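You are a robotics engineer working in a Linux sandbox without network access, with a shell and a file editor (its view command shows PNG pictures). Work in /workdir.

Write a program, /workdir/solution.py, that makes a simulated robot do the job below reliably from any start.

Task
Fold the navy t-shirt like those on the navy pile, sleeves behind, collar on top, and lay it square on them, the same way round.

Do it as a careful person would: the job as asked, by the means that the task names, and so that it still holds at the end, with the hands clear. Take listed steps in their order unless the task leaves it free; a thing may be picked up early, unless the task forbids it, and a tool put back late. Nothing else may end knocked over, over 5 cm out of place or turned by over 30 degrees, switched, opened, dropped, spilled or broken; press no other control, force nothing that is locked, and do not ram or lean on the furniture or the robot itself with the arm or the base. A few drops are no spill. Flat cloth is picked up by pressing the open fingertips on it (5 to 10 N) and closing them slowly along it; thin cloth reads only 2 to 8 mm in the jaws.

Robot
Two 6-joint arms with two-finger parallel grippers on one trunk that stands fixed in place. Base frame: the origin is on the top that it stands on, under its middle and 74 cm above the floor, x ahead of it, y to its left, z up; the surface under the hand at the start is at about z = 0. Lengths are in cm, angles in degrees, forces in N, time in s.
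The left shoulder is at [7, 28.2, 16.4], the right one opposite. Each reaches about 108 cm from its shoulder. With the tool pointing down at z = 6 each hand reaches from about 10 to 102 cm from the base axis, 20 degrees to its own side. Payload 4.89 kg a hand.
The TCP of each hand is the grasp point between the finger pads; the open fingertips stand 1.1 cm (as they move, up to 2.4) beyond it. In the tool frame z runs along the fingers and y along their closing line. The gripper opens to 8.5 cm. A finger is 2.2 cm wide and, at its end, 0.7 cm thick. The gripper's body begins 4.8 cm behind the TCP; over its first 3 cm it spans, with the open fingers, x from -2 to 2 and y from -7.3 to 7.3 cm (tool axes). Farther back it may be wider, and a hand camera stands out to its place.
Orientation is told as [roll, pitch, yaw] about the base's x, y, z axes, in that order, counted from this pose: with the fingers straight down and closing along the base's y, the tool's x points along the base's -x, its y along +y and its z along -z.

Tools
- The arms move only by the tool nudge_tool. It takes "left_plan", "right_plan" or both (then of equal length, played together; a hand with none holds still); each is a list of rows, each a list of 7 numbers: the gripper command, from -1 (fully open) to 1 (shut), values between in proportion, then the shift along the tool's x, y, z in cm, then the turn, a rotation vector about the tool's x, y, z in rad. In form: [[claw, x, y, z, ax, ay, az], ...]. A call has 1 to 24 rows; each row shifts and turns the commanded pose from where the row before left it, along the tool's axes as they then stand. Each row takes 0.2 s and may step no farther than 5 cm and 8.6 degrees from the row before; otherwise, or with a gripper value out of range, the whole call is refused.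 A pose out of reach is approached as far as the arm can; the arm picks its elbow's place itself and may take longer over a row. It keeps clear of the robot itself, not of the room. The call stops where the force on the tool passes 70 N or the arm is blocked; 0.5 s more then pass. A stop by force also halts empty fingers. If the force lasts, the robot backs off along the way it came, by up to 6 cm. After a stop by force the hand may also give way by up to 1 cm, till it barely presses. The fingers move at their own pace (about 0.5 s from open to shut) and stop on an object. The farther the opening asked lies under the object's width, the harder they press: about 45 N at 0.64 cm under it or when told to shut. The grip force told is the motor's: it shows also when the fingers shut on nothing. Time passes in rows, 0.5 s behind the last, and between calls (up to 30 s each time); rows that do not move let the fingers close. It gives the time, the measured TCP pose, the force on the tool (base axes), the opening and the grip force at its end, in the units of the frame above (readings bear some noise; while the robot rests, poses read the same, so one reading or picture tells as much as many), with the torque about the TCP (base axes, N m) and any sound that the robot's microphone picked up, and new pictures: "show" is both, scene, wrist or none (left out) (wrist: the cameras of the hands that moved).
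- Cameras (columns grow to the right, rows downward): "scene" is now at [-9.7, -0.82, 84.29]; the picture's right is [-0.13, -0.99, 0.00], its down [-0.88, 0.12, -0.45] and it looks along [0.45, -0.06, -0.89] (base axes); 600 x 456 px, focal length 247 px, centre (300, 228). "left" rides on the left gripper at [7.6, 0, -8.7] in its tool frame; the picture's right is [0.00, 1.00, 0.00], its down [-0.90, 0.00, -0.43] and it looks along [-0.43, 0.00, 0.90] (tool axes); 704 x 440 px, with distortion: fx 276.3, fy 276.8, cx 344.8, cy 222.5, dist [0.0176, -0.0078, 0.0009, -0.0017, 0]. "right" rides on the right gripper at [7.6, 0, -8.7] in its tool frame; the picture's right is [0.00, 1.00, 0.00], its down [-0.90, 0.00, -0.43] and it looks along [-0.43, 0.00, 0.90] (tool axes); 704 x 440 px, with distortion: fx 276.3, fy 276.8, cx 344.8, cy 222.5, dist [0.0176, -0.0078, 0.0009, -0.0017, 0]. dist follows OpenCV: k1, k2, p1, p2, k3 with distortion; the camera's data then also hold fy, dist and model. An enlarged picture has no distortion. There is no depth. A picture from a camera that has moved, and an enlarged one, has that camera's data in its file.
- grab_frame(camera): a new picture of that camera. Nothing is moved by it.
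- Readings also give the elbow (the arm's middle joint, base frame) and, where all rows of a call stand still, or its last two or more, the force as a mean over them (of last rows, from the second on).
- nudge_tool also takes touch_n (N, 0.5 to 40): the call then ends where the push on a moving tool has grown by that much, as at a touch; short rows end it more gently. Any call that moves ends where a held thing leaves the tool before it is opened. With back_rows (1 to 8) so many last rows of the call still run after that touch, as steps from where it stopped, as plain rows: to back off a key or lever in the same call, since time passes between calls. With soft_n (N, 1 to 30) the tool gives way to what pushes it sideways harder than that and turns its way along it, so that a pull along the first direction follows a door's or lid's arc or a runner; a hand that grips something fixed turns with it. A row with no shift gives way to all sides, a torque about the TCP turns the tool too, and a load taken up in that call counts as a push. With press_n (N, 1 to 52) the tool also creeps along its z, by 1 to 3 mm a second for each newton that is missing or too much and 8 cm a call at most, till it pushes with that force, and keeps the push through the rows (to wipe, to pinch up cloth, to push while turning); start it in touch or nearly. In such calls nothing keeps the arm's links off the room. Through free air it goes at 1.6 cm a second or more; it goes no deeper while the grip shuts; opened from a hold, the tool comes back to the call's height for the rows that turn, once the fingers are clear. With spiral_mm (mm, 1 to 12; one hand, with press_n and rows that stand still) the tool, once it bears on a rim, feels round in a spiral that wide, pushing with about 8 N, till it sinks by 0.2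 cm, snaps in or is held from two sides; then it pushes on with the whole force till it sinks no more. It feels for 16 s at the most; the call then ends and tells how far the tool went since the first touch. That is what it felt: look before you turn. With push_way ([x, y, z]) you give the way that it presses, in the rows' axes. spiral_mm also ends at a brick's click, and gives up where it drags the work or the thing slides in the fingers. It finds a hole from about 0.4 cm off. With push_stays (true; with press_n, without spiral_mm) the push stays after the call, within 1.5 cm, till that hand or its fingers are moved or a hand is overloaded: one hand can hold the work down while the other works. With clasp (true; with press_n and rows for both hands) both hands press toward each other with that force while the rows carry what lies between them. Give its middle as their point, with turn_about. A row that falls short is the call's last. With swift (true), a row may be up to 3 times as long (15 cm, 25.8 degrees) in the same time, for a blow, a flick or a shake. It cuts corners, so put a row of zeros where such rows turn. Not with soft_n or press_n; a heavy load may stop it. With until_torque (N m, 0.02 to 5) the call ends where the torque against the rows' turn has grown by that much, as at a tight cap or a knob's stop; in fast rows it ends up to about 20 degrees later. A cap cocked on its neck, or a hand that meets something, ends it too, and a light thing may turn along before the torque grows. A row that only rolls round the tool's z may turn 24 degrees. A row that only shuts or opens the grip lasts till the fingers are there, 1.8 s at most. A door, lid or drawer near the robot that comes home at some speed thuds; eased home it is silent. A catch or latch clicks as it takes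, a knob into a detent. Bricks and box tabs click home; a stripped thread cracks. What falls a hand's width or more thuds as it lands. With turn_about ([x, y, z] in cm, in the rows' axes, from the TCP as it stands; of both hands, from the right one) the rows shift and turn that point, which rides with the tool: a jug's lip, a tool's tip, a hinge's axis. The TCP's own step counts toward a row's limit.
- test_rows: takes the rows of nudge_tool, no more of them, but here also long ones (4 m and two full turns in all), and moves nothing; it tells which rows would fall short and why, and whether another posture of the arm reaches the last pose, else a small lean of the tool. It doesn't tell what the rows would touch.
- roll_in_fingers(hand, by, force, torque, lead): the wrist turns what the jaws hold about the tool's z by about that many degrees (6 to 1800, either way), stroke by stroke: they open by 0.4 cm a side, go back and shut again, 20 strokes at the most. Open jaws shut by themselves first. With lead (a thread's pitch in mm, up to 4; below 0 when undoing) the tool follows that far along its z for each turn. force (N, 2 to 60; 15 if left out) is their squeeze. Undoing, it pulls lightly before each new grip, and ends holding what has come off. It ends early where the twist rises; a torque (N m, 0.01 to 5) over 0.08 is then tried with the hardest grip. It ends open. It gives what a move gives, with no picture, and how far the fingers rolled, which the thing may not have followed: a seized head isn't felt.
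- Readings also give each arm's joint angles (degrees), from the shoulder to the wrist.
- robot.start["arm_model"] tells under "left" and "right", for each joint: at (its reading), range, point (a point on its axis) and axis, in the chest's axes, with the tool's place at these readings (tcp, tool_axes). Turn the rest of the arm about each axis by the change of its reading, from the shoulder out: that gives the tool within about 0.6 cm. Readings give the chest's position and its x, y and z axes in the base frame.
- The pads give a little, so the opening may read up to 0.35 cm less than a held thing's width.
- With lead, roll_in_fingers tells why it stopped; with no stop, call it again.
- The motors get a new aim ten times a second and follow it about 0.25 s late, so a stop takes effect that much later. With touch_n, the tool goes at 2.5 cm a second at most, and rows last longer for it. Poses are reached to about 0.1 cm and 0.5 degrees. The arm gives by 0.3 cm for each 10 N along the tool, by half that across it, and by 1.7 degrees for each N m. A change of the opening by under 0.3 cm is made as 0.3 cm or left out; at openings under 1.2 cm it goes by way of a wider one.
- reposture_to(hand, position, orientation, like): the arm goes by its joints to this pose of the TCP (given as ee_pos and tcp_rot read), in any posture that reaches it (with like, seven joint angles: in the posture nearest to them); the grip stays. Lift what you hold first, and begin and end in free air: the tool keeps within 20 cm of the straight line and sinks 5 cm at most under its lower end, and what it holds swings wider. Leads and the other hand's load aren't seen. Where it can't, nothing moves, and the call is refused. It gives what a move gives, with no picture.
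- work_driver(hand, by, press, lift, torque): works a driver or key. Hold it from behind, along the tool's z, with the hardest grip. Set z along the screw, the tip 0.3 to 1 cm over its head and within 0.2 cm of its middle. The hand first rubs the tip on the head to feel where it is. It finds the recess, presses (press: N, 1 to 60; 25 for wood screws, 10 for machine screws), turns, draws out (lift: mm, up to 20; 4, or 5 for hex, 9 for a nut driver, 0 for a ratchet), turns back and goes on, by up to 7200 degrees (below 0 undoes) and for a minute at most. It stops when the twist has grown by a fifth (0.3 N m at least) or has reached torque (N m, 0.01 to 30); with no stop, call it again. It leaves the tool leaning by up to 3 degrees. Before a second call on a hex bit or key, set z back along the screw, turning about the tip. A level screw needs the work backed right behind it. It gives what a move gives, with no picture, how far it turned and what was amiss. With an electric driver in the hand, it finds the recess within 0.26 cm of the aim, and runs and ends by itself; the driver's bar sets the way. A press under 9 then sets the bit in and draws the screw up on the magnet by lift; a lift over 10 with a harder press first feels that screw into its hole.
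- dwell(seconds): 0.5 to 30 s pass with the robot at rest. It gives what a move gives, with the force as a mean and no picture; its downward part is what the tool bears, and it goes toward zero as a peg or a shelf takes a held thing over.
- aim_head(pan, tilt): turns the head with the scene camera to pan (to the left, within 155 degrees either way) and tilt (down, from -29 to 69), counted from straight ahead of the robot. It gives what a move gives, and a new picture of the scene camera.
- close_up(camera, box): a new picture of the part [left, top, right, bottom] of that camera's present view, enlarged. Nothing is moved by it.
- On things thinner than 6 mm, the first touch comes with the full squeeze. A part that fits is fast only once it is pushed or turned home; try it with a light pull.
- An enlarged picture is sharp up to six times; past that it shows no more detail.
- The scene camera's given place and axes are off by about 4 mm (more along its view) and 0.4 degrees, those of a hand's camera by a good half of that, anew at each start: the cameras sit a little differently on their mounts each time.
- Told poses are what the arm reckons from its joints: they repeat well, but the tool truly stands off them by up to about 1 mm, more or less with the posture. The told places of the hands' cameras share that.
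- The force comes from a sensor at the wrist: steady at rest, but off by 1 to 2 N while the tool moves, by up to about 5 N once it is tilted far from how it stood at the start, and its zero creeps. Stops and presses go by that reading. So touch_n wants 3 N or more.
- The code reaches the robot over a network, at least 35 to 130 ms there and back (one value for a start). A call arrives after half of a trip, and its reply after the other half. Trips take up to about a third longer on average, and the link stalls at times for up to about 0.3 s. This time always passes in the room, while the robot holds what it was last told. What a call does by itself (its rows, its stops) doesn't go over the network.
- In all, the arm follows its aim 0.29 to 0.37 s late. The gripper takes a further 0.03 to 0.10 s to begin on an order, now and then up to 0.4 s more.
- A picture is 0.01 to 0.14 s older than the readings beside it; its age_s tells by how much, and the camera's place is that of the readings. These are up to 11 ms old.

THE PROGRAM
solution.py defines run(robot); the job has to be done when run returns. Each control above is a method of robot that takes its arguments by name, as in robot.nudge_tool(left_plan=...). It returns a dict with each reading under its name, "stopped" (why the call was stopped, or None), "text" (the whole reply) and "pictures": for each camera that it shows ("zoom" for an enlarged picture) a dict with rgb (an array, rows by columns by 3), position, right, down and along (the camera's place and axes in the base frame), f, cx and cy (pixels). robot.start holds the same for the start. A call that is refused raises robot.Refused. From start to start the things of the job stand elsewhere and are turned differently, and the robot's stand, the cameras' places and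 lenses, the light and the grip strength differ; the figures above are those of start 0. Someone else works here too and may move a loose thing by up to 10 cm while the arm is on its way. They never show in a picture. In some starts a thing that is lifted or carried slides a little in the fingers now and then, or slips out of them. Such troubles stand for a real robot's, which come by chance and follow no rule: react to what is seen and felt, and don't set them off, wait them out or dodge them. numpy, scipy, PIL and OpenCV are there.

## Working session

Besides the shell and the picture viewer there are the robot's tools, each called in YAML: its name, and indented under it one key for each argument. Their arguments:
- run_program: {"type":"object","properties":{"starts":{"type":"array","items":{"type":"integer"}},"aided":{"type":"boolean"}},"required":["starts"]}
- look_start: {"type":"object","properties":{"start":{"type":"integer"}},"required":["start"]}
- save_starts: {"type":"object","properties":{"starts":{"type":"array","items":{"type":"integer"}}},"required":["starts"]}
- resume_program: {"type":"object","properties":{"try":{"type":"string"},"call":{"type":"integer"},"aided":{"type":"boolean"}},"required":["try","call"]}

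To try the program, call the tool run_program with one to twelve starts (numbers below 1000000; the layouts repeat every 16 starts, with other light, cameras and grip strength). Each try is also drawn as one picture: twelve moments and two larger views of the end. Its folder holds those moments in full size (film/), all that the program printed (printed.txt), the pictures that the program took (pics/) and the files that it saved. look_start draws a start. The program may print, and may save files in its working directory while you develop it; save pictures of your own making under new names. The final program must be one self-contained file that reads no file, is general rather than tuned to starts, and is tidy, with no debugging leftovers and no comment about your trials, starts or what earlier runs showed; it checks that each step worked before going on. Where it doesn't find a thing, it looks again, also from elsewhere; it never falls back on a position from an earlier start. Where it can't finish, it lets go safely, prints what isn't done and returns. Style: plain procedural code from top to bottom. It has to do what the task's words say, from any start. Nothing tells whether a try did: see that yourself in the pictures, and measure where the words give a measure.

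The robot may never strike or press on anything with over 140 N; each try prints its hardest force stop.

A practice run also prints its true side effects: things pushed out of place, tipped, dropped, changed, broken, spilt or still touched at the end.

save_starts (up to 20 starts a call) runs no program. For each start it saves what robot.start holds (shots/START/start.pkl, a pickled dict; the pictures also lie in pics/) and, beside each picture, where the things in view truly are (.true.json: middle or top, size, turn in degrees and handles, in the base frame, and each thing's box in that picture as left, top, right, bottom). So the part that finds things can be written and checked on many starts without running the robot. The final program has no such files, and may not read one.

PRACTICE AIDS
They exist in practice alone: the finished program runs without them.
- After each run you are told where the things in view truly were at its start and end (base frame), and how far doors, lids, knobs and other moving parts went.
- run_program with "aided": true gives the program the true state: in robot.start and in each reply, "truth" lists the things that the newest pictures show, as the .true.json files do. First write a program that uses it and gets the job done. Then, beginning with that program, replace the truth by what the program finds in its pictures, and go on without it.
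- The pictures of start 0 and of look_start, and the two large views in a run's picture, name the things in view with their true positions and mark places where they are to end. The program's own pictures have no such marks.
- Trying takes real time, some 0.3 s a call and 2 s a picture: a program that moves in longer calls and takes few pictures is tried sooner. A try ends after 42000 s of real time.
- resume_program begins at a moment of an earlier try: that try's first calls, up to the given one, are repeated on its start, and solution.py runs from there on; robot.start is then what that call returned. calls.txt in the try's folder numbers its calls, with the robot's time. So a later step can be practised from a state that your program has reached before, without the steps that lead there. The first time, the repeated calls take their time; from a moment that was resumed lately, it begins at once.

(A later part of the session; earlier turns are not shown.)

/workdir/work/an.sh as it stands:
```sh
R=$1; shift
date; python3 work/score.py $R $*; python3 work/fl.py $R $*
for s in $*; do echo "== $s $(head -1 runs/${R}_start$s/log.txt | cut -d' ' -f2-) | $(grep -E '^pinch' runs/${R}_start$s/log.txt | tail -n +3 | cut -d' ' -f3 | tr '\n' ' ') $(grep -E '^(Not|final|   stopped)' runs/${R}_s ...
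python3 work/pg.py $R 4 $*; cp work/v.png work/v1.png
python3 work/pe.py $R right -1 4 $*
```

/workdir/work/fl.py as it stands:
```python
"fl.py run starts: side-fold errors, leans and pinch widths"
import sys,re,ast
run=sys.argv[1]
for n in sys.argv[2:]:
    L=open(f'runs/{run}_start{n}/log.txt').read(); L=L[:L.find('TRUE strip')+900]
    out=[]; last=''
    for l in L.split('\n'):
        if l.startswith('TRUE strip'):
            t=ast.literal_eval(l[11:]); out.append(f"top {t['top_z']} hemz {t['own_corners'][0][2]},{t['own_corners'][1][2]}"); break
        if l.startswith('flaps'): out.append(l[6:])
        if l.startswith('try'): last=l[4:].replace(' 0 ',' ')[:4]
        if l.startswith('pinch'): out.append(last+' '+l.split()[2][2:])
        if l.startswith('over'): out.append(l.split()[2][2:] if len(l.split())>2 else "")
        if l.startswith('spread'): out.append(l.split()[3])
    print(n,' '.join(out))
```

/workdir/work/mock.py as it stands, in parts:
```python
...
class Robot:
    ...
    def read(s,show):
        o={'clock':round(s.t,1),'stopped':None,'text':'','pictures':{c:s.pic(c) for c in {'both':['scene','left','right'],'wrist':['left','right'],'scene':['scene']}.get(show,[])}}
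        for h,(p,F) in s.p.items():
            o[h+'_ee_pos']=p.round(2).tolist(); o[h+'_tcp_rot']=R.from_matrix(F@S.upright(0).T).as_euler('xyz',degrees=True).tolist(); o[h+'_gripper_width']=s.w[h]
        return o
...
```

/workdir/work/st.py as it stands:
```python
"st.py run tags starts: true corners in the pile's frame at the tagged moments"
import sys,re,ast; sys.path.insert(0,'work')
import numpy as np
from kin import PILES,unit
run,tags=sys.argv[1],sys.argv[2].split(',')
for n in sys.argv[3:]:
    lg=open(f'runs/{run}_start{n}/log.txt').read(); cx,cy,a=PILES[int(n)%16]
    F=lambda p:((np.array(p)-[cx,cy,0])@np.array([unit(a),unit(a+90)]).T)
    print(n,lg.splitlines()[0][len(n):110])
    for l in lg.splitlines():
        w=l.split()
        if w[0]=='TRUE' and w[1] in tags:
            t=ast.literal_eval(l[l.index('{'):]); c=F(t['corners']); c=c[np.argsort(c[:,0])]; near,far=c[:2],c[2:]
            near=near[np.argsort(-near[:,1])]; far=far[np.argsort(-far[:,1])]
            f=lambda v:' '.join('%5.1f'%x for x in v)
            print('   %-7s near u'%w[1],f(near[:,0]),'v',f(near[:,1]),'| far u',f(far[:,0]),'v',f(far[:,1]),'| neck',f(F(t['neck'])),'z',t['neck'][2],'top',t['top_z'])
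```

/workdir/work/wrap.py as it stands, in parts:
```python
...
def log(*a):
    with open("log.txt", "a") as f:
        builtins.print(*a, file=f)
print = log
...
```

run_program:
  starts: [42,45,47,40,54,55,52,53,44,48,49,57]
  aided: true

```text
start 42: the program ran to its end; ended at 129 s after 60 calls; force stops 0; side effects: none; picture: runs/044_start42/film.png
truly, at the start (base frame, cm): navy t-shirt middle [38.1, 2.0, 0.2], its own corners (two of the hem, then the upper outer ends) [[15.0, -14.7, 0.2], [15.0, 18.6, 0.2], [49.6, 27.2, 0.3], [49.6, -23.2, 0.3]], the middle of its top edge [58.4, 2.0, 0.2], 100% lying open; tissue paper pack middle [62.5, -41.0, 1.8], turned -90.0 degrees; folded red t-shirt middle [36.5, 40.8, 3.1], turned -89.0 degrees; folded red t-shirt middle [36.9, 40.1, 1.0], turned -91.0 degrees; mailing bags pack middle [62.5, 45.0, 1.8], turned -90.0 degrees; folded navy t-shirt middle [29.9, -35.4, 5.2], turned -69.0 degrees; folded navy t-shirt middle [29.8, -35.7, 3.1], turned -68.0 degrees; folded navy t-shirt middle [30.6, -35.8, 1.0], turned -70.0 degrees
truly, at the end (base frame, cm): navy t-shirt middle [29.3, -36.2, 7.5], its own corners (two of the hem, then the upper outer ends) [[37.0, -29.2, 7.6], [39.6, -36.7, 7.2], [28.4, -33.0, 8.1], [34.8, -38.8, 7.1]], the middle of its top edge [39.1, -31.5, 6.4], 27% lying open; folded navy t-shirt middle [29.9, -35.4, 5.2], turned -69.0 degrees; folded navy t-shirt middle [29.8, -35.7, 3.1], turned -68.0 degrees; folded navy t-shirt middle [30.6, -35.8, 1.0], turned -70.0 degrees; tissue paper pack middle [62.5, -41.0, 1.8], turned -90.0 degrees

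start 45: the program ran to its end; ended at 136 s after 60 calls; force stops 0; side effects: none; picture: runs/044_start45/film.png
truly, at the start (base frame, cm): navy t-shirt middle [38.1, 2.0, 0.2], its own corners (two of the hem, then the upper outer ends) [[15.0, -14.7, 0.2], [15.0, 18.6, 0.2], [49.6, 27.2, 0.3], [49.6, -23.2, 0.3]], the middle of its top edge [58.4, 2.0, 0.2], 100% lying open; mailing bags pack middle [62.5, 45.0, 1.8], turned -90.0 degrees; folded red t-shirt middle [36.5, 40.8, 3.1], turned -89.0 degrees; folded red t-shirt middle [36.9, 40.1, 1.0], turned -91.0 degrees; tissue paper pack middle [62.5, -41.0, 1.8], turned -90.0 degrees; folded navy t-shirt middle [32.7, -40.5, 5.2], turned -113.0 degrees; folded navy t-shirt middle [32.4, -40.3, 3.1], turned -112.0 degrees
truly, at the end (base frame, cm): navy t-shirt middle [31.7, -39.8, 7.5], its own corners (two of the hem, then the upper outer ends) [[41.8, -40.1, 7.2], [38.1, -46.7, 7.2], [35.6, -36.7, 8.2], [33.2, -45.9, 7.4]], the middle of its top edge [41.9, -43.9, 6.5], 27% lying open; folded navy t-shirt middle [32.7, -40.5, 5.2], turned -113.0 degrees; folded navy t-shirt middle [32.4, -40.3, 3.1], turned -112.0 degrees; folded navy t-shirt middle [32.7, -40.8, 1.0], turned -115.0 degrees; tissue paper pack middle [62.5, -41.0, 1.8], turned -90.0 degrees; microfibre lens cloth middle [28.1, -81.2, 16.1], its own corners [[18.3, -72.8, 16.2], [19.6, -90.5, 16.1], [37.3, -89.3, 16.2], [36.0, -71.7, 16.1]], 100% lying open; lens cleaner bottle middle [61.8, -77.0, 21.4], turned -70.0 degrees

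start 47: the program ran to its end; ended at 130 s after 64 calls; force stops 0; side effects: none; picture: runs/044_start47/film.png
truly, at the start (base frame, cm): navy t-shirt middle [38.1, 12.0, 0.2], its own corners (two of the hem, then the upper outer ends) [[15.0, -4.7, 0.2], [15.0, 28.6, 0.2], [49.6, 37.2, 0.3], [49.6, -13.2, 0.3]], the middle of its top edge [58.4, 12.0, 0.2], 100% lying open; mailing bags pack middle [62.5, 55.0, 1.8], turned -90.0 degrees; tissue paper pack middle [62.5, -31.0, 1.8], turned -90.0 degrees; folded red t-shirt middle [36.5, 50.8, 3.1], turned -89.0 degrees; folded red t-shirt middle [36.9, 50.1, 1.0], turned -91.0 degrees; folded navy t-shirt middle [27.4, -25.9, 5.2], turned -89.0 degrees; folded navy t-shirt middle [27.5, -25.7, 3.1], turned -88.0 degrees; folded navy t-shirt middle [28.0, -26.5, 1.0], turned -90.0 degrees
truly, at the end (base frame, cm): navy t-shirt middle [26.5, -25.2, 7.4], its own corners (two of the hem, then the upper outer ends) [[36.1, -21.1, 7.2], [36.2, -29.3, 7.2], [28.1, -20.5, 7.7], [29.1, -28.5, 6.7]], the middle of its top edge [37.7, -25.7, 6.6], 28% lying open; folded navy t-shirt middle [27.4, -25.9, 5.2], turned -89.0 degrees; folded navy t-shirt middle [27.5, -25.7, 3.1], turned -88.0 degrees; folded navy t-shirt middle [28.0, -26.5, 1.0], turned -90.0 degrees; tissue paper pack middle [62.5, -31.0, 1.8], turned -90.0 degrees

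start 40: the program ran to its end; ended at 149 s after 72 calls; force stops 0; side effects: none; picture: runs/044_start40/film.png
truly, at the start (base frame, cm): navy t-shirt middle [38.1, 12.0, 0.2], its own corners (two of the hem, then the upper outer ends) [[15.0, -4.7, 0.2], [15.0, 28.6, 0.2], [49.6, 37.2, 0.3], [49.6, -13.2, 0.3]], the middle of its top edge [58.4, 12.0, 0.2], 100% lying open; mailing bags pack middle [62.5, 55.0, 1.8], turned -90.0 degrees; folded red t-shirt middle [36.5, 50.8, 3.1], turned -89.0 degrees; folded red t-shirt middle [36.9, 50.1, 1.0], turned -91.0 degrees; tissue paper pack middle [62.5, -31.0, 1.8], turned -90.0 degrees
truly, at the end (base frame, cm): navy t-shirt middle [23.6, -23.2, 7.4], its own corners (two of the hem, then the upper outer ends) [[34.1, -22.3, 7.4], [32.6, -30.3, 7.7], [26.0, -19.4, 7.6], [24.6, -29.4, 7.2]], the middle of its top edge [33.6, -23.9, 8.1], 27% lying open; folded navy t-shirt middle [23.5, -22.7, 5.2], turned -104.0 degrees; folded navy t-shirt middle [23.3, -23.3, 3.1], turned -103.0 degrees; folded navy t-shirt middle [23.7, -23.8, 1.0], turned -105.0 degrees; tissue paper pack middle [62.5, -31.0, 1.8], turned -90.0 degrees

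start 54: the program ran to its end; ended at 139 s after 65 calls; force stops 0; side effects: none; picture: runs/044_start54/film.png
truly, at the start (base frame, cm): navy t-shirt middle [38.1, 12.0, 0.2], its own corners (two of the hem, then the upper outer ends) [[15.0, -4.7, 0.2], [15.0, 28.6, 0.2], [49.6, 37.2, 0.3], [49.6, -13.2, 0.3]], the middle of its top edge [58.4, 12.0, 0.2], 100% lying open; mailing bags pack middle [62.5, 55.0, 1.8], turned -90.0 degrees; folded red t-shirt middle [36.5, 50.8, 3.1], turned -89.0 degrees; folded red t-shirt middle [36.9, 50.1, 1.0], turned -91.0 degrees; folded navy t-shirt middle [35.1, -27.0, 5.2], turned -95.0 degrees; folded navy t-shirt middle [34.9, -27.3, 3.1], turned -94.0 degrees; folded navy t-shirt middle [35.4, -28.1, 1.0], turned -97.0 degrees; tissue paper pack middle [62.5, -31.0, 1.8], turned -90.0 degrees
truly, at the end (base frame, cm): navy t-shirt middle [33.9, -26.9, 7.5], its own corners (two of the hem, then the upper outer ends) [[43.5, -21.8, 6.9], [41.9, -29.3, 7.2], [37.1, -22.5, 7.8], [37.1, -31.6, 7.2]], the middle of its top edge [45.0, -29.0, 6.4], 27% lying open; folded navy t-shirt middle [35.1, -27.0, 5.2], turned -95.0 degrees; folded navy t-shirt middle [34.9, -27.3, 3.1], turned -94.0 degrees; folded navy t-shirt middle [35.4, -28.1, 1.0], turned -97.0 degrees; tissue paper pack middle [62.5, -31.0, 1.8], turned -90.0 degrees; lens cleaner pump middle [61.8, -67.0, 28.0], slid to -0.0 (shut 0.0, open 0.6)
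truly, parts that move: lens cleaner pump slides from 0 (shut) to 6 (open) mm: -0 at the start, -0 to -0 on the way, -0 at the end

start 55: the program ran to its end; ended at 124 s after 60 calls; force stops 0; side effects: none; picture: runs/044_start55/film.png
truly, at the start (base frame, cm): navy t-shirt middle [38.1, 2.0, 0.2], its own corners (two of the hem, then the upper outer ends) [[15.0, -14.7, 0.2], [15.0, 18.6, 0.2], [49.6, 27.2, 0.3], [49.6, -23.2, 0.3]], the middle of its top edge [58.4, 2.0, 0.2], 100% lying open; mailing bags pack middle [62.5, 45.0, 1.8], turned -90.0 degrees; folded red t-shirt middle [36.5, 40.8, 3.1], turned -89.0 degrees; folded red t-shirt middle [36.9, 40.1, 1.0], turned -91.0 degrees; tissue paper pack middle [62.5, -41.0, 1.8], turned -90.0 degrees; folded navy t-shirt middle [37.2, -39.5, 5.2], turned -102.0 degrees; folded navy t-shirt middle [37.0, -40.1, 3.1], turned -101.0 degrees; folded navy t-shirt middle [37.4, -40.6, 1.0], turned -104.0 degrees
truly, at the end (base frame, cm): navy t-shirt middle [36.0, -39.2, 7.5], its own corners (two of the hem, then the upper outer ends) [[46.0, -37.1, 7.4], [44.7, -43.6, 7.8], [38.7, -35.1, 8.0], [37.3, -43.9, 7.6]], the middle of its top edge [46.3, -41.3, 6.7], 26% lying open; folded navy t-shirt middle [37.2, -39.5, 5.2], turned -102.0 degrees; folded navy t-shirt middle [37.0, -40.1, 3.1], turned -101.0 degrees; folded navy t-shirt middle [37.4, -40.6, 1.0], turned -104.0 degrees; tissue paper pack middle [62.5, -41.0, 1.8], turned -90.0 degrees

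start 52: the program ran to its end; ended at 127 s after 75 calls; force stops 0; side effects: none; picture: runs/044_start52/film.png
truly, at the start (base frame, cm): navy t-shirt middle [38.1, 7.0, 0.2], its own corners (two of the hem, then the upper outer ends) [[15.0, -9.7, 0.2], [15.0, 23.6, 0.2], [49.6, 32.2, 0.3], [49.6, -18.2, 0.3]], the middle of its top edge [58.4, 7.0, 0.2], 100% lying open; mailing bags pack middle [62.5, 50.0, 1.8], turned -90.0 degrees; tissue paper pack middle [62.5, -36.0, 1.8], turned -90.0 degrees; folded red t-shirt middle [36.5, 45.8, 3.1], turned -89.0 degrees; folded red t-shirt middle [36.9, 45.1, 1.0], turned -91.0 degrees; folded navy t-shirt middle [26.6, -32.5, 5.2], turned -71.0 degrees; folded navy t-shirt middle [26.5, -32.7, 3.1], turned -70.0 degrees; folded navy t-shirt middle [27.3, -32.8, 1.0], turned -72.0 degrees
truly, at the end (base frame, cm): navy t-shirt middle [25.7, -33.5, 7.5], its own corners (two of the hem, then the upper outer ends) [[33.2, -26.1, 7.2], [35.8, -35.0, 7.2], [25.7, -29.3, 7.9], [29.6, -37.5, 7.2]], the middle of its top edge [35.8, -29.2, 6.4], 28% lying open; folded navy t-shirt middle [26.6, -32.5, 5.2], turned -71.0 degrees; folded navy t-shirt middle [26.5, -32.7, 3.1], turned -70.0 degrees; folded navy t-shirt middle [27.3, -32.8, 1.0], turned -72.0 degrees; tissue paper pack middle [62.5, -36.0, 1.8], turned -90.0 degrees

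start 53: the program ran to its end; ended at 126 s after 66 calls; force stops 0; side effects: none; picture: runs/044_start53/film.png
truly, at the start (base frame, cm): navy t-shirt middle [38.1, -8.0, 0.2], its own corners (two of the hem, then the upper outer ends) [[15.0, -24.7, 0.2], [15.0, 8.6, 0.2], [49.6, 17.2, 0.3], [49.6, -33.2, 0.3]], the middle of its top edge [58.4, -8.0, 0.2], 100% lying open; tissue paper pack middle [62.5, -51.0, 1.8], turned -90.0 degrees; folded navy t-shirt middle [29.7, -48.2, 5.2], turned -105.0 degrees; folded navy t-shirt middle [29.4, -48.6, 3.1], turned -103.0 degrees; folded navy t-shirt middle [29.9, -49.1, 1.0], turned -106.0 degrees; mailing bags pack middle [62.5, 35.0, 1.8], turned -90.0 degrees; folded red t-shirt middle [36.5, 30.8, 3.1], turned -89.0 degrees; folded red t-shirt middle [36.9, 30.1, 1.0], turned -91.0 degrees
truly, at the end (base frame, cm): navy t-shirt middle [28.7, -48.3, 7.5], its own corners (two of the hem, then the upper outer ends) [[39.8, -46.9, 7.3], [36.6, -54.3, 7.2], [30.0, -44.9, 8.5], [30.7, -53.7, 7.2]], the middle of its top edge [39.0, -51.0, 6.9], 26% lying open; folded navy t-shirt middle [29.7, -48.2, 5.2], turned -105.0 degrees; folded navy t-shirt middle [29.4, -48.6, 3.1], turned -103.0 degrees; folded navy t-shirt middle [29.9, -49.1, 1.0], turned -106.0 degrees; tissue paper pack middle [62.5, -51.0, 1.8], turned -90.0 degrees; microfibre lens cloth middle [28.1, -91.2, 16.1], its own corners [[18.3, -82.8, 16.2], [19.6, -100.5, 16.1], [37.3, -99.3, 16.2], [36.0, -81.7, 16.1]], 100% lying open

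start 44: the program ran to its end; ended at 136 s after 64 calls; force stops 0; side effects: none; picture: runs/044_start44/film.png
truly, at the start (base frame, cm): navy t-shirt middle [33.1, 7.0, 0.2], its own corners (two of the hem, then the upper outer ends) [[10.0, -9.7, 0.2], [10.0, 23.6, 0.2], [44.6, 32.2, 0.3], [44.6, -18.2, 0.3]], the middle of its top edge [53.4, 7.0, 0.2], 100% lying open; mailing bags pack middle [57.5, 50.0, 1.8], turned -90.0 degrees; tissue paper pack middle [57.5, -36.0, 1.8], turned -90.0 degrees; folded navy t-shirt middle [31.4, -33.4, 5.2], turned -91.0 degrees; folded navy t-shirt middle [31.4, -33.4, 3.1], turned -90.0 degrees; folded navy t-shirt middle [31.8, -34.1, 1.0], turned -92.0 degrees; folded red t-shirt middle [31.5, 45.8, 3.1], turned -89.0 degrees; folded red t-shirt middle [31.9, 45.1, 1.0], turned -91.0 degrees
truly, at the end (base frame, cm): navy t-shirt middle [30.0, -33.5, 7.5], its own corners (two of the hem, then the upper outer ends) [[39.8, -28.3, 7.6], [38.5, -36.4, 7.1], [29.2, -30.3, 7.4], [31.5, -36.9, 6.8]], the middle of its top edge [41.0, -33.1, 6.5], 28% lying open; folded navy t-shirt middle [31.4, -33.4, 5.2], turned -91.0 degrees; folded navy t-shirt middle [31.4, -33.4, 3.1], turned -90.0 degrees; folded navy t-shirt middle [31.8, -34.1, 1.0], turned -92.0 degrees; tissue paper pack middle [57.5, -36.0, 1.8], turned -90.0 degrees; lens cleaner pump middle [56.8, -72.0, 28.0], slid to -0.0 (shut 0.0, open 0.6); lens cleaner bottle middle [56.8, -72.0, 21.4], turned -70.0 degrees
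truly, parts that move: lens cleaner pump slides from 0 (shut) to 6 (open) mm: -0 at the start, -0 to -0 on the way, -0 at the end

start 48: the program ran to its end; ended at 123 s after 59 calls; force stops 0; side effects: none; picture: runs/044_start48/film.png
truly, at the start (base frame, cm): navy t-shirt middle [38.1, 2.0, 0.2], its own corners (two of the hem, then the upper outer ends) [[15.0, -14.7, 0.2], [15.0, 18.6, 0.2], [49.6, 27.2, 0.3], [49.6, -23.2, 0.3]], the middle of its top edge [58.4, 2.0, 0.2], 100% lying open; tissue paper pack middle [62.5, -41.0, 1.8], turned -90.0 degrees; folded red t-shirt middle [36.5, 40.8, 3.1], turned -89.0 degrees; folded red t-shirt middle [36.9, 40.1, 1.0], turned -91.0 degrees; mailing bags pack middle [62.5, 45.0, 1.8], turned -90.0 degrees; folded navy t-shirt middle [32.2, -34.9, 5.2], turned -105.0 degrees; folded navy t-shirt middle [32.0, -35.4, 3.1], turned -103.0 degrees; folded navy t-shirt middle [32.4, -35.9, 1.0], turned -106.0 degrees
truly, at the end (base frame, cm): navy t-shirt middle [31.3, -35.1, 7.4], its own corners (two of the hem, then the upper outer ends) [[41.8, -33.8, 7.9], [39.5, -41.4, 7.2], [33.2, -30.5, 7.9], [33.4, -40.1, 7.1]], the middle of its top edge [41.7, -37.7, 6.9], 27% lying open; folded navy t-shirt middle [32.2, -34.9, 5.2], turned -105.0 degrees; folded navy t-shirt middle [32.0, -35.4, 3.1], turned -103.0 degrees; folded navy t-shirt middle [32.4, -35.9, 1.0], turned -106.0 degrees; tissue paper pack middle [62.5, -41.0, 1.8], turned -90.0 degrees

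start 49: the program ran to its end; ended at 128 s after 64 calls; force stops 0; side effects: none; picture: runs/044_start49/film.png
truly, at the start (base frame, cm): navy t-shirt middle [38.1, 12.0, 0.2], its own corners (two of the hem, then the upper outer ends) [[15.0, -4.7, 0.2], [15.0, 28.6, 0.2], [49.6, 37.2, 0.3], [49.6, -13.2, 0.3]], the middle of its top edge [58.4, 12.0, 0.2], 100% lying open; folded red t-shirt middle [36.5, 50.8, 3.1], turned -89.0 degrees; folded red t-shirt middle [36.9, 50.1, 1.0], turned -91.0 degrees; mailing bags pack middle [62.5, 55.0, 1.8], turned -90.0 degrees; folded navy t-shirt middle [36.5, -28.4, 5.2], turned -96.0 degrees; folded navy t-shirt middle [36.3, -28.8, 3.1], turned -95.0 degrees; folded navy t-shirt middle [36.8, -29.6, 1.0], turned -98.0 degrees; tissue paper pack middle [62.5, -31.0, 1.8], turned -90.0 degrees
truly, at the end (base frame, cm): navy t-shirt middle [34.7, -28.2, 7.5], its own corners (two of the hem, then the upper outer ends) [[44.9, -23.6, 7.5], [42.1, -32.2, 7.1], [37.0, -23.8, 8.0], [38.3, -32.3, 7.4]], the middle of its top edge [45.6, -29.5, 6.4], 27% lying open; folded navy t-shirt middle [36.5, -28.4, 5.2], turned -96.0 degrees; folded navy t-shirt middle [36.3, -28.8, 3.1], turned -95.0 degrees; folded navy t-shirt middle [36.8, -29.6, 1.0], turned -98.0 degrees; tissue paper pack middle [62.5, -31.0, 1.8], turned -90.0 degrees; lens cleaner bottle middle [61.8, -67.0, 21.4], turned -70.0 degrees

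start 57: the program ran to its end; ended at 129 s after 65 calls; force stops 0; side effects: none; picture: runs/044_start57/film.png
truly, at the start (base frame, cm): navy t-shirt middle [38.1, 12.0, 0.2], its own corners (two of the hem, then the upper outer ends) [[15.0, -4.7, 0.2], [15.0, 28.6, 0.2], [49.6, 37.2, 0.3], [49.6, -13.2, 0.3]], the middle of its top edge [58.4, 12.0, 0.2], 100% lying open; folded red t-shirt middle [36.5, 50.8, 3.1], turned -89.0 degrees; folded red t-shirt middle [36.9, 50.1, 1.0], turned -91.0 degrees; mailing bags pack middle [62.5, 55.0, 1.8], turned -90.0 degrees; tissue paper pack middle [62.5, -31.0, 1.8], turned -90.0 degrees; folded navy t-shirt middle [27.7, -25.3, 5.2], turned -100.0 degrees; folded navy t-shirt middle [27.5, -25.9, 3.1], turned -99.0 degrees; folded navy t-shirt middle [28.0, -26.5, 1.0], turned -102.0 degrees
truly, at the end (base frame, cm): navy t-shirt middle [26.9, -25.1, 7.4], its own corners (two of the hem, then the upper outer ends) [[37.6, -23.0, 7.3], [34.7, -29.8, 7.2], [28.3, -21.6, 8.3], [29.7, -29.3, 7.1]], the middle of its top edge [37.9, -26.8, 7.0], 27% lying open; folded navy t-shirt middle [27.7, -25.3, 5.2], turned -100.0 degrees; folded navy t-shirt middle [27.5, -25.9, 3.1], turned -99.0 degrees; folded navy t-shirt middle [28.0, -26.5, 1.0], turned -102.0 degrees; tissue paper pack middle [62.5, -31.0, 1.8], turned -90.0 degrees
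```

```bash
cd /workdir; S="42 45 47 40 54 55 52 53 44 48 49 57"; sh work/an.sh 044 $S; python3 work/sq.py 044; for s in $S; do echo "$s: $(grep -E '^(room|drawn|collar)' runs/044_start$s/log.txt | cut -c1-40| sed 's/room //; s/t=.*//' | tr '\n' ';')"; done; python3 work/st.py 044 end $S
```

```text
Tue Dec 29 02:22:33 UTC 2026
42 near u [-11.1 -10.5] v [ 8.3 -9.6] far u [9.2 9. ] v [ 8.8 -9.9] neck [10.   0.3] mid [-0.8 -0.5] ang 2.0 top 9.6
45 near u [-10.4 -10.7] v [10.1 -8.6] far u [9.2 8.3] v [ 9.1 -9.1] neck [9.8 0.5] mid [-1.2  0.3] ang -1.1 top 9.9
47 near u [-10.6 -10. ] v [10.1 -8.9] far u [9.3 9.3] v [10.  -8.7] neck [10.3  0. ] mid [-0.9  0.7] ang 2.0 top 9.7
40 near u [-9.6 -9.1] v [ 8.5 -9.4] far u [10.8 11.3] v [ 9.3 -9.9] neck [10.1  1.3] mid [ 0.2 -0.5] ang 1.4 top 9.6
54 near u [-10.1 -10.3] v [ 9.5 -9.3] far u [10.   9.2] v [ 8.5 -9.4] neck [10.  -1.1] mid [-1.2 -0. ] ang -0.8 top 10.1
55 near u [-10.7 -10.2] v [ 9.5 -9.5] far u [8.7 9.3] v [ 8.9 -7.9] neck [9.3 0.1] mid [-1.2  0. ] ang 1.4 top 9.7
52 near u [-10.  -10.2] v [ 9.3 -9.5] far u [8.4 8.2] v [  9.4 -10.8] neck [9.8 0.1] mid [-1.2 -0.7] ang -0.7 top 9.8
53 near u [-10.  -10.6] v [ 9.2 -8.7] far u [8.6 9.1] v [ 9.5 -8.9] neck [ 9.7 -0.3] mid [-0.9 -0.4] ang -1.8 top 9.8
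44 near u [-11.3 -10.4] v [  9. -10.] far u [8.3 8.9] v [10.2 -8.9] neck [9.6 0.5] mid [-1.4 -0.1] ang 2.5 top 9.9
48 near u [-10.2  -9.7] v [ 9.2 -9.8] far u [9.3 9.7] v [ 8.8 -9.5] neck [ 9.9 -0.2] mid [-0.8 -0.4] ang 1.6 top 9.8
49 near u [-11.6 -10.6] v [ 9.4 -9.5] far u [8.2 9. ] v [ 9.5 -8. ] neck [ 9.2 -0.1] mid [-1.8  0. ] ang 3.3 top 9.8
57 near u [-10.4 -10.1] v [ 9.7 -9.2] far u [9.5 8.6] v [ 9.3 -9.6] neck [10.3  0.3] mid [-0.8  0.1] ang 1.2 top 9.7
42 [ 6.8 15.4] 0 le 0.27,0.27 0.27,0.27 z=2.51,2.62 [ 0.5 -0.8] [ 7.6 15.7] 0 ri 0.33,0.39 0.33,0.39 z=2.68,2.6 [-0.4 -0.8] top 2.2 hemz 1.8,1.1
45 [ 6.8 15.4] 0 le 0.4,0.23 0.4,0.23 z=2.53,2.57 [-0.3 -0.9] [ 6.9 15.6] 0 ri 0.36,0.4 0.32,0.4 z=2.7,2.58 [-0.5 -1. ] top 2.0 hemz 1.5,1.7
47 [ 6.8 15.4] 30 l 0.32,0.29 0.32,0.32 z=2.79,2.52 [-0.5 -1.5] [ 6.7 14.9] 0 ri 0.29,0.43 0.29,0.43 z=2.8,2.6 [ 0.1 -0.4] top 2.2 hemz 1.6,1.7
40 [ 7.  15.8] 33 l 0.28,0.2 0.33,0.2 z=2.82,2.49 [-0.1 -0.4] [ 7.3 16.5] 0 ri 0.28,0.35 0.33,0.35 z=2.76,2.52 [-0.3 -1.1] top 2.3 hemz 1.4,1.5
54 [ 6.7 15.3] 30 l 0.32,0.32 0.32,0.32 z=2.49,2.52 [-1.6 -1.7] [ 5.5 14.7] 0 ri 0.29,0.4 0.29,0.4 z=2.74,2.6 [-2.2 -0.9] top 2.4 hemz 2.2,1.3
55 [ 6.8 15.5] 0 le 0.36,0.27 0.36,0.27 z=2.57,2.58 [-0.7 -1.6] [ 6.5 14.9] 0 ri 0.27,0.36 0.27,0.32 z=2.76,2.53 [-2. -1.] top 2.1 hemz 1.2,1.6
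52 [ 6.8 15.5] 12 l 0.41,0.24 0.41,0.24 z=2.65,2.61 [-0.6 -0.6] [ 6.6 15.9] 0 ri 0.32,0.27 0.32,0.27 z=2.75,2.63 [ 0.6 -1.4] top 2.3 hemz 1.1,1.6
53 [ 6.7 15.4] 0 le 0.41,0.24 0.41,0.24 z=2.63,2.66 [-0.3 -0.8] [ 6.8 15.6] 12 r 0.36,0.32 0.36,0.32 z=2.81,2.73 [-0.3 -1.2] top 2.3 hemz 1.2,1.6
44 [ 6.8 15.3] 12 l 0.36,0.36 0.36,0.36 z=2.42,2.47 [-1.6 -0.8] [ 5.6 15.6] 0 ri 0.28,0.43 0.28,0.43 z=2.81,2.58 [ 0.  -0.5] top 2.2 hemz 1.6,1.3
48 [ 6.9 15.6] 0 le 0.48,0.28 0.48,0.28 z=2.6,2.51 [-0.6 -1.3] [ 6.7 15.4] 0 ri 0.32,0.36 0.32,0.36 z=2.77,2.61 [ 0.  -0.8] top 2.1 hemz 1.5,1.6
49 [ 6.9 15.4] 30 l 0.36,0.36 0.36,0.32 z=2.8,2.57 [-1.1 -1.4] [ 6.2 15.1] 0 ri 0.24,0.41 0.24,0.41 z=2.75,2.56 [-0.4 -0.7] top 2.3 hemz 1.5,1.5
57 [ 7.1 15.8] 33 l 0.33,0.23 0.33,0.23 z=2.78,2.61 [-1. -1.] [ 6.4 15.9] 0 ri 0.26,0.33 0.26,0.33 z=2.83,2.74 [-0.1 -0.4] top 2.3 hemz 1.5,1.6
== 42 {} | w=0.39,0.33 w=0.96,0.87  final 0.8 0.3 
== 45 {} | w=0.32,0.32 w=0.84,0.84  final 0.8 0.7 
== 47 {} | w=0.32,0.35 w=0.87,0.87  final 1.3 0.6 
== 40 {} | w=0.33,0.33 w=0.85,0.85  final 1.0 1.1 
== 54 {} | w=0.32,0.29 w=0.76,0.76  final 0.7 0.1 
== 55 {} | w=0.32,0.23 w=0.84,0.71  final 0.4 0.4 
== 52 {} | w=0.32,0.36 w=0.95,0.88  final 1.5 0.3 
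== 53 {} | w=0.32,0.41 w=0.88,0.8  final 0.5 0.3 
== 44 {} | w=0.32,0.36 w=1.04,0.88  final 0.8 0.7 
== 48 {} | w=0.36,0.36 w=0.96,0.88  final 0.9 0.6 
== 49 {} | w=0.28,0.41 w=0.84,0.84  final 0.6 0.6 
== 57 {} | w=0.33,0.36 w=0.82,0.82  final 0.5 0.5 
 40 hem err -0.1 -0.3 cuff err -0.4 -1.1 lost  2.5 z 1.5 1.4 | hem lost  2.9 slant  2.6 top 3.4 8 {}
 42 hem err  0.5 -0.4 cuff err -0.8 -0.8 lost  3.7 z 1.1 1.8 | hem lost  2.3 slant  2.9 top 3.6 12 {}
 44 hem err -1.6  0.0 cuff err -0.8 -0.5 lost  2.8 z 1.3 1.6 | hem lost  2.3 slant  1.8 top 3.4 1 {}
 45 hem err -0.3 -0.5 cuff err -0.9 -1.0 lost  3.5 z 1.7 1.5 | hem lost  2.7 slant  9.3 top 3.1 16 {}
 47 hem err -0.5  0.1 cuff err -1.5 -0.4 lost  3.0 z 1.7 1.6 | hem lost  2.7 slant  4.5 top 3.8 6 {}
 48 hem err -0.6  0.0 cuff err -1.3 -0.8 lost  3.1 z 1.6 1.5 | hem lost  2.5 slant  3.3 top 3.4 7 {}
 49 hem err -1.1 -0.4 cuff err -1.4 -0.7 lost  3.5 z 1.5 1.5 | hem lost  2.9 slant  1.5 top 4.1 15 {}
 52 hem err -0.6  0.6 cuff err -0.6 -1.4 lost  3.1 z 1.6 1.1 | hem lost  2.8 slant -0.3 top 3.3 29 {}
 53 hem err -0.3 -0.3 cuff err -0.8 -1.2 lost  2.6 z 1.6 1.2 | hem lost  3.1 slant -1.6 top 3.9 34 {}
 54 hem err -1.6 -2.2 cuff err -1.7 -0.9 lost  8.2 z 1.3 2.2 | hem lost  2.6 slant  0.6 top 4.2 3 {}
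 55 hem err -0.7 -2.0 cuff err -1.6 -1.0 lost  4.1 z 1.6 1.2 | hem lost  2.1 slant  0.6 top 4.6 34 {}
 57 hem err -1.0 -0.1 cuff err -1.0 -0.4 lost  3.2 z 1.6 1.5 | hem lost  3.4 slant  2.1 top 3.4 10 {}
044 mean [-0.7 -0.5 -1.1 -0.8  3.6  1.5  1.5  2.7  2.3  3.7] sd [0.6 0.8 0.4 0.3 1.5 0.2 0.3 0.3 2.6 0.4]
42: left 1643 5.1;right 2140 7.9;right 1398 5.0;left 1867 8.0;collar 0.02;
45: left 1446 4.2;right 2140 7.9;right 1469 4.1;left 1712 8.0;collar 0.05;
47: left 1173 4.0;right 2140 7.9;right 1560 4.2;left 1942 8.0;collar 0.04;
40: left 1044 4.6;right 2076 7.9;right 1397 5.7;left 1706 8.0;collar 0.16;collar 0.05;
54: left 1211 4.2;right 2118 7.9;right 998 0.6;left 1930 8.0;drawn back right 2.9 ;collar 0.02;
55: left 1454 3.7;right 2141 7.9;right 1287 2.7;left 2020 7.9;collar 0.04;
52: left 1387 4.5;right 2141 7.9;right 1283 4.8;left 1782 8.0;collar 0.03;
53: left 1420 4.2;right 2140 7.9;right 1234 3.9;left 1814 8.0;collar 0.02;
44: left 1217 3.9;right 2126 7.9;right 1312 3.2;left 1826 8.0;collar 0.07;
48: left 1114 4.2;right 2117 7.9;right 1230 4.1;left 1658 8.0;collar 0.02;
49: left 1158 3.7;right 2138 7.9;right 1439 3.2;left 1812 8.0;collar 0.04;
57: left 1032 4.8;right 2140 7.9;right 1211 3.6;left 1802 8.0;collar 0.03;
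42  {}
   end     near u -11.1 -10.5 v   8.3  -9.6 | far u   9.2   9.0 v   8.8  -9.9 | neck  10.0   0.3 z 6.4 top 9.6
45  {}
   end     near u -10.4 -10.7 v  10.1  -8.6 | far u   9.2   8.3 v   9.1  -9.1 | neck   9.8   0.5 z 6.5 top 9.9
47 {}
   end     near u -10.6 -10.0 v  10.1  -8.9 | far u   9.3   9.3 v  10.0  -8.7 | neck  10.3   0.0 z 6.6 top 9.7
40 {}
   end     near u  -9.6  -9.8 v   8.7  -9.1 | far u  10.7  11.1 v   9.1  -9.7 | neck   5.9   0.8 z 8.7 top 9.9
   end     near u  -9.6  -9.1 v   8.5  -9.4 | far u  10.8  11.3 v   9.3  -9.9 | neck  10.1   1.3 z 8.1 top 9.6
54 {}
   end     near u -10.1 -10.3 v   9.5  -9.3 | far u  10.0   9.2 v   8.5  -9.4 | neck  10.0  -1.1 z 6.4 top 10.1
55  {}
   end     near u -10.7 -10.2 v   9.5  -9.5 | far u   8.7   9.3 v   8.9  -7.9 | neck   9.3   0.1 z 6.7 top 9.7
52  {}
   end     near u -10.0 -10.2 v   9.3  -9.5 | far u   8.4   8.2 v   9.4 -10.8 | neck   9.8   0.1 z 6.4 top 9.8
53  {}
   end     near u -10.0 -10.6 v   9.2  -8.7 | far u   8.6   9.1 v   9.5  -8.9 | neck   9.7  -0.3 z 6.9 top 9.8
44 {}
   end     near u -11.3 -10.4 v   9.0 -10.0 | far u   8.3   8.9 v  10.2  -8.9 | neck   9.6   0.5 z 6.5 top 9.9
48 {}
   end     near u -10.2  -9.7 v   9.2  -9.8 | far u   9.3   9.7 v   8.8  -9.5 | neck   9.9  -0.2 z 6.9 top 9.8
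49  {}
   end     near u -11.6 -10.6 v   9.4  -9.5 | far u   8.2   9.0 v   9.5  -8.0 | neck   9.2  -0.1 z 6.4 top 9.8
57  {}
   end     near u -10.4 -10.1 v   9.7  -9.2 | far u   9.5   8.6 v   9.3  -9.6 | neck  10.3   0.3 z 7.0 top 9.7
```

View /workdir/work/v.png

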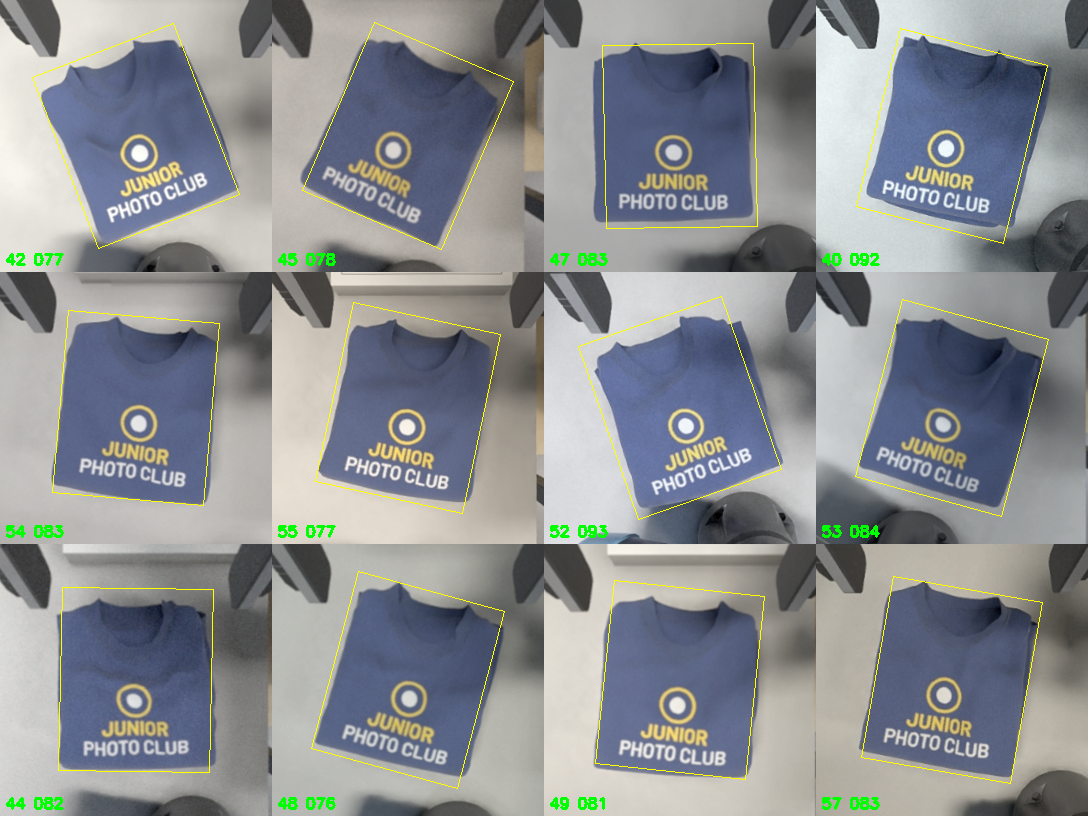

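```bash
cd /workdir; grep -E 'loose|strip|drawn|spread' runs/044_start54/log.txt | cut -c1-260; grep -E 'loose|strip|drawn|spread' runs/044_start55/log.txt | cut -c1-260;  ls runs/044_start54/pics | grep png | head -24 | tr '\n' ' '; ls runs/044_start55/pics | grep png | head -24 | tr '\n' ' '
```

```text
TRUE loose {'centre': [37.8, 9.6, 0.4], 'corners': [[57.1, 21.9, 0.9], [14.8, 22.0, 0.6], [14.7, -3.8, 0.2], [49.4, -12.3, 0.2]], 'own_corners': [[14.7, -3.8, 0.2], [15.1, 15.6, 1.5], [49.3, 7.9, 1.4], [49.4, -12.3, 0.2]], 'neck': [58.0, 12.9, 0.2], 'top_z': 1
spread t=26.4 w=5.56,5.76 z=2.49,2.52  [(6.4, 0.7, 0.37), (5.1, -0.7, 0.07)]
TRUE loose {'centre': [37.7, 12.3, 0.7], 'corners': [[57.1, 21.7, 0.8], [14.7, 21.2, 0.6], [15.5, 5.4, 1.0], [57.1, 3.5, 0.4]], 'own_corners': [[15.0, 7.9, 3.0], [15.0, 14.5, 1.3], [49.1, 7.7, 1.3], [49.3, 16.0, 1.9]], 'neck': [57.7, 12.7, 0.2], 'top_z': 3.0}
drawn back right 2.9 t=49.4 w=2.21,1.51 z=8.58,2.84 
spread t=56.1 w=5.69,5.76 z=2.74,2.6  [(3.9, -0.2, 0.12), (5.6, -1.9, 0.11)]
TRUE strip {'centre': [37.6, 11.8, 0.7], 'corners': [[56.7, 21.8, 0.9], [14.2, 20.1, 0.8], [15.2, 3.7, 1.7], [57.3, 3.6, 0.3]], 'own_corners': [[15.2, 5.8, 2.2], [14.7, 13.5, 1.3], [49.2, 7.6, 1.3], [49.3, 16.2, 1.6]], 'neck': [57.7, 12.8, 0.2], 'top_z': 2.4}
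TRUE loose {'centre': [45.1, 12.1, 1.1], 'corners': [[56.5, 22.1, 0.8], [35.3, 21.3, 0.8], [35.5, 2.5, 1.5], [56.8, 3.2, 0.9]], 'own_corners': [[54.0, 6.2, 1.5], [53.9, 14.7, 0.7], [49.3, 7.7, 0.8], [49.3, 16.5, 0.9]], 'neck': [57.6, 13.1, 0.2], 'top_z': 4.8}
spread t=80.9 w=5.69,5.71 z=2.99,2.95  [(4.7, -1.3, 0.18), (4.6, -0.5, 0.04)]
spread t=132.5 w=5.44,5.33 z=9.17,9.18  [(4.2, -2.0, 0.17), (4.7, -2.0, 0.19)]
TRUE loose {'centre': [38.0, -0.4, 0.4], 'corners': [[57.7, 11.3, 0.5], [14.7, 11.2, 0.2], [15.1, -14.1, 0.2], [49.8, -22.3, 0.2]], 'own_corners': [[15.1, -14.1, 0.2], [15.1, 4.9, 1.8], [49.3, -1.6, 1.3], [49.8, -22.3, 0.2]], 'neck': [58.2, 3.1, 0.2], 'top_z':
spread t=25.0 w=5.44,5.44 z=2.57,2.58  [(5.9, -2.4, 0.1), (5.6, -1.4, 0.21)]
TRUE loose {'centre': [38.0, 2.5, 0.7], 'corners': [[57.4, 11.7, 1.0], [14.8, 11.2, 0.2], [15.3, -6.4, 0.2], [57.5, -6.3, 0.4]], 'own_corners': [[15.5, -1.4, 3.0], [15.3, 4.9, 1.6], [49.4, -2.3, 1.1], [49.4, 6.9, 1.6]], 'neck': [58.1, 2.8, 0.2], 'top_z': 3.0}
spread t=46.6 w=5.44,5.44 z=2.76,2.53  [(7.3, -2.0, 0.15), (5.2, -1.6, 0.21)]
TRUE strip {'centre': [38.1, 2.5, 0.7], 'corners': [[57.4, 11.7, 1.0], [15.0, 11.4, 0.2], [15.7, -6.3, 0.4], [57.5, -6.4, 0.4]], 'own_corners': [[15.4, -1.1, 1.2], [15.3, 5.1, 1.6], [49.5, -2.3, 1.0], [49.7, 7.4, 1.2]], 'neck': [58.2, 2.8, 0.2], 'top_z': 2.1}
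TRUE loose {'centre': [45.9, 2.5, 1.2], 'corners': [[57.4, 11.6, 0.9], [36.2, 11.9, 1.4], [36.4, -7.0, 0.6], [57.3, -6.4, 0.3]], 'own_corners': [[55.1, -1.6, 1.7], [55.7, 5.8, 1.1], [49.5, -2.3, 0.8], [49.8, 7.3, 0.9]], 'neck': [58.2, 2.7, 0.2], 'top_z': 5.0}
spread t=70.1 w=5.44,5.75 z=3.03,3.21  [(5.0, -1.6, 0.13), (4.3, -0.2, 0.11)]
spread t=118.5 w=5.35,5.31 z=9.22,9.29  [(6.3, -3.7, 0.08), (5.0, -2.5, 0.1)]
000_left.png 000_right.png 000_scene.png 001_left.png 001_right.png 002_right.png 003_left.png 003_right.png 009_left.png 009_right.png 015_left.png 015_right.png 020_left.png 020_right.png 022_left.png 022_right.png 028_left.png 028_right.png 036_left.png 036_right.png 038_left.png 038_right.png 044_left.png 044_right.png 000_left.png 000_right.png 000_scene.png 001_left.png 001_right.png 002_right.png 003_left.png 003_right.png 006_left.png 006_right.png 011_left.png 011_right.png 017_left.png 017_right.png 019_left.png 019_right.png 025_left.png 025_right.png 030_left.png 030_right.png 032_left.png 032_right.png 038_left.png 038_right.png 
```

```bash
cd /workdir; python3 - <<'E'
from PIL import Image
fs=['044_start54/pics/015_left','044_start54/pics/028_right','044_start54/pics/036_left','044_start55/pics/011_left','044_start55/pics/025_right','044_start55/pics/030_left']
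o=Image.new('RGB',(3*540,800))
for i,f in enumerate(fs):
    m=Image.open('runs/'+f+'.png').crop((150,30,555,330)).resize((540,400),Image.LANCZOS).point(lambda v:min(255,int(255*(v/255)**0.7)))
    o.paste(m,((i%3)*540,(i//3)*400))
o.save('work/v.png')
E
```

```text
(no output)
```

View /workdir/work/v.png

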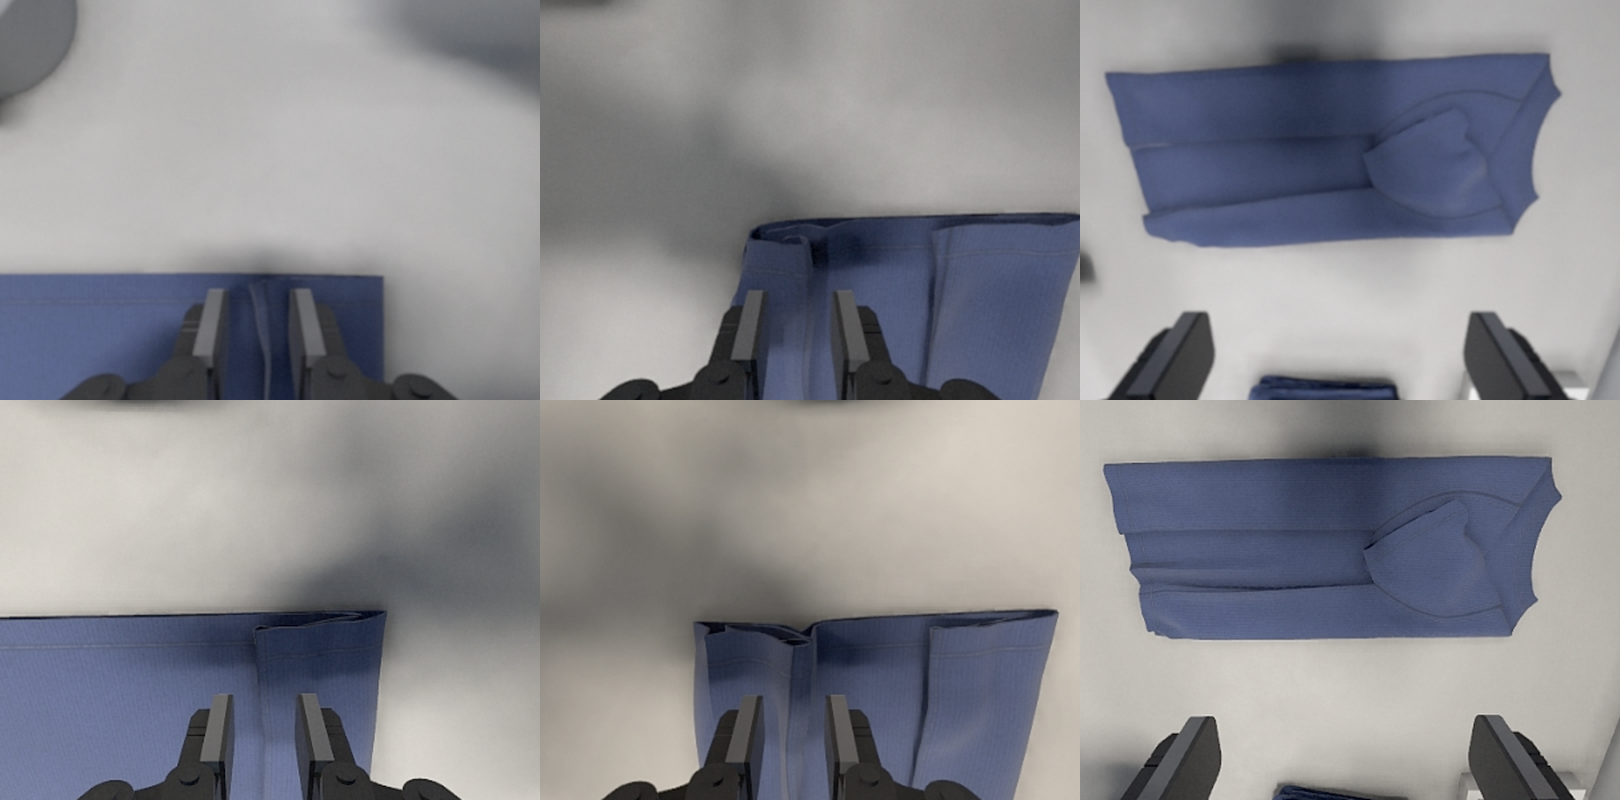

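```bash
cd /workdir; python3 - <<'E'
import glob,re,numpy as np
A=[]
for d in sorted(glob.glob('runs/0*_start*')):
    if int(d[5:8])<16: continue
    try: lg=open(d+'/log.txt').read()
    except: continue
    fl=[np.array(x.split(),float) for x in re.findall(r'flaps \[(.*?)\]',lg.split('TRUE strip')[0])]
    if len(fl)<4: continue
    for k in range(1,len(fl)):
        if fl[k][1]<3 and fl[k-1][1]>10:
            side=1 if not any(f[1]<3 for f in fl[:k]) else 2
            f=fl[k-1][0]; A.append((side,f,fl[k][0]+max(6-f,0)))
A=np.array(A)
for side in (1,2):
    B=A[A[:,0]==side]
    for lo,hi in ((0,5.5),(5.5,6.1),(6.1,6.45),(6.45,6.65),(6.65,6.85),(6.85,7.1),(7.1,9)):
        C=B[(B[:,1]>=lo)&(B[:,1]<hi)]
        if len(C): print(side,lo,hi,len(C),'mean %.2f'%C[:,2].mean(),'bad',np.sum(C[:,2]<-1.7),np.sort(C[:,2])[:5].round(1))
E
```

```text
1 6.1 6.45 7 mean -0.91 bad 0 [-1.4 -1.1 -1.  -1.  -0.7]
1 6.45 6.65 24 mean -0.60 bad 2 [-2.8 -1.9 -1.2 -0.9 -0.8]
1 6.65 6.85 76 mean -0.75 bad 5 [-3.2 -3.1 -3.  -2.1 -1.8]
1 6.85 7.1 44 mean -0.62 bad 0 [-1.6 -1.5 -1.4 -1.3 -1.2]
1 7.1 9 5 mean -0.72 bad 0 [-1.  -0.7 -0.7 -0.6 -0.6]
2 0 5.5 6 mean -1.62 bad 2 [-4.9 -2.3 -1.  -1.  -0.4]
2 5.5 6.1 11 mean -0.75 bad 3 [-3.  -2.1 -1.7 -1.1 -0.8]
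2 6.1 6.45 30 mean -0.89 bad 6 [-5.  -2.3 -2.1 -2.1 -1.8]
2 6.45 6.65 23 mean -0.73 bad 3 [-5.7 -5.6 -2.  -1.2 -1.2]
2 6.65 6.85 27 mean -0.31 bad 0 [-1.6 -0.8 -0.8 -0.8 -0.8]
2 6.85 7.1 31 mean -0.35 bad 0 [-1.  -1.  -0.9 -0.8 -0.8]
2 7.1 9 27 mean -0.54 bad 2 [-2.  -1.8 -1.2 -1.1 -0.9]
```

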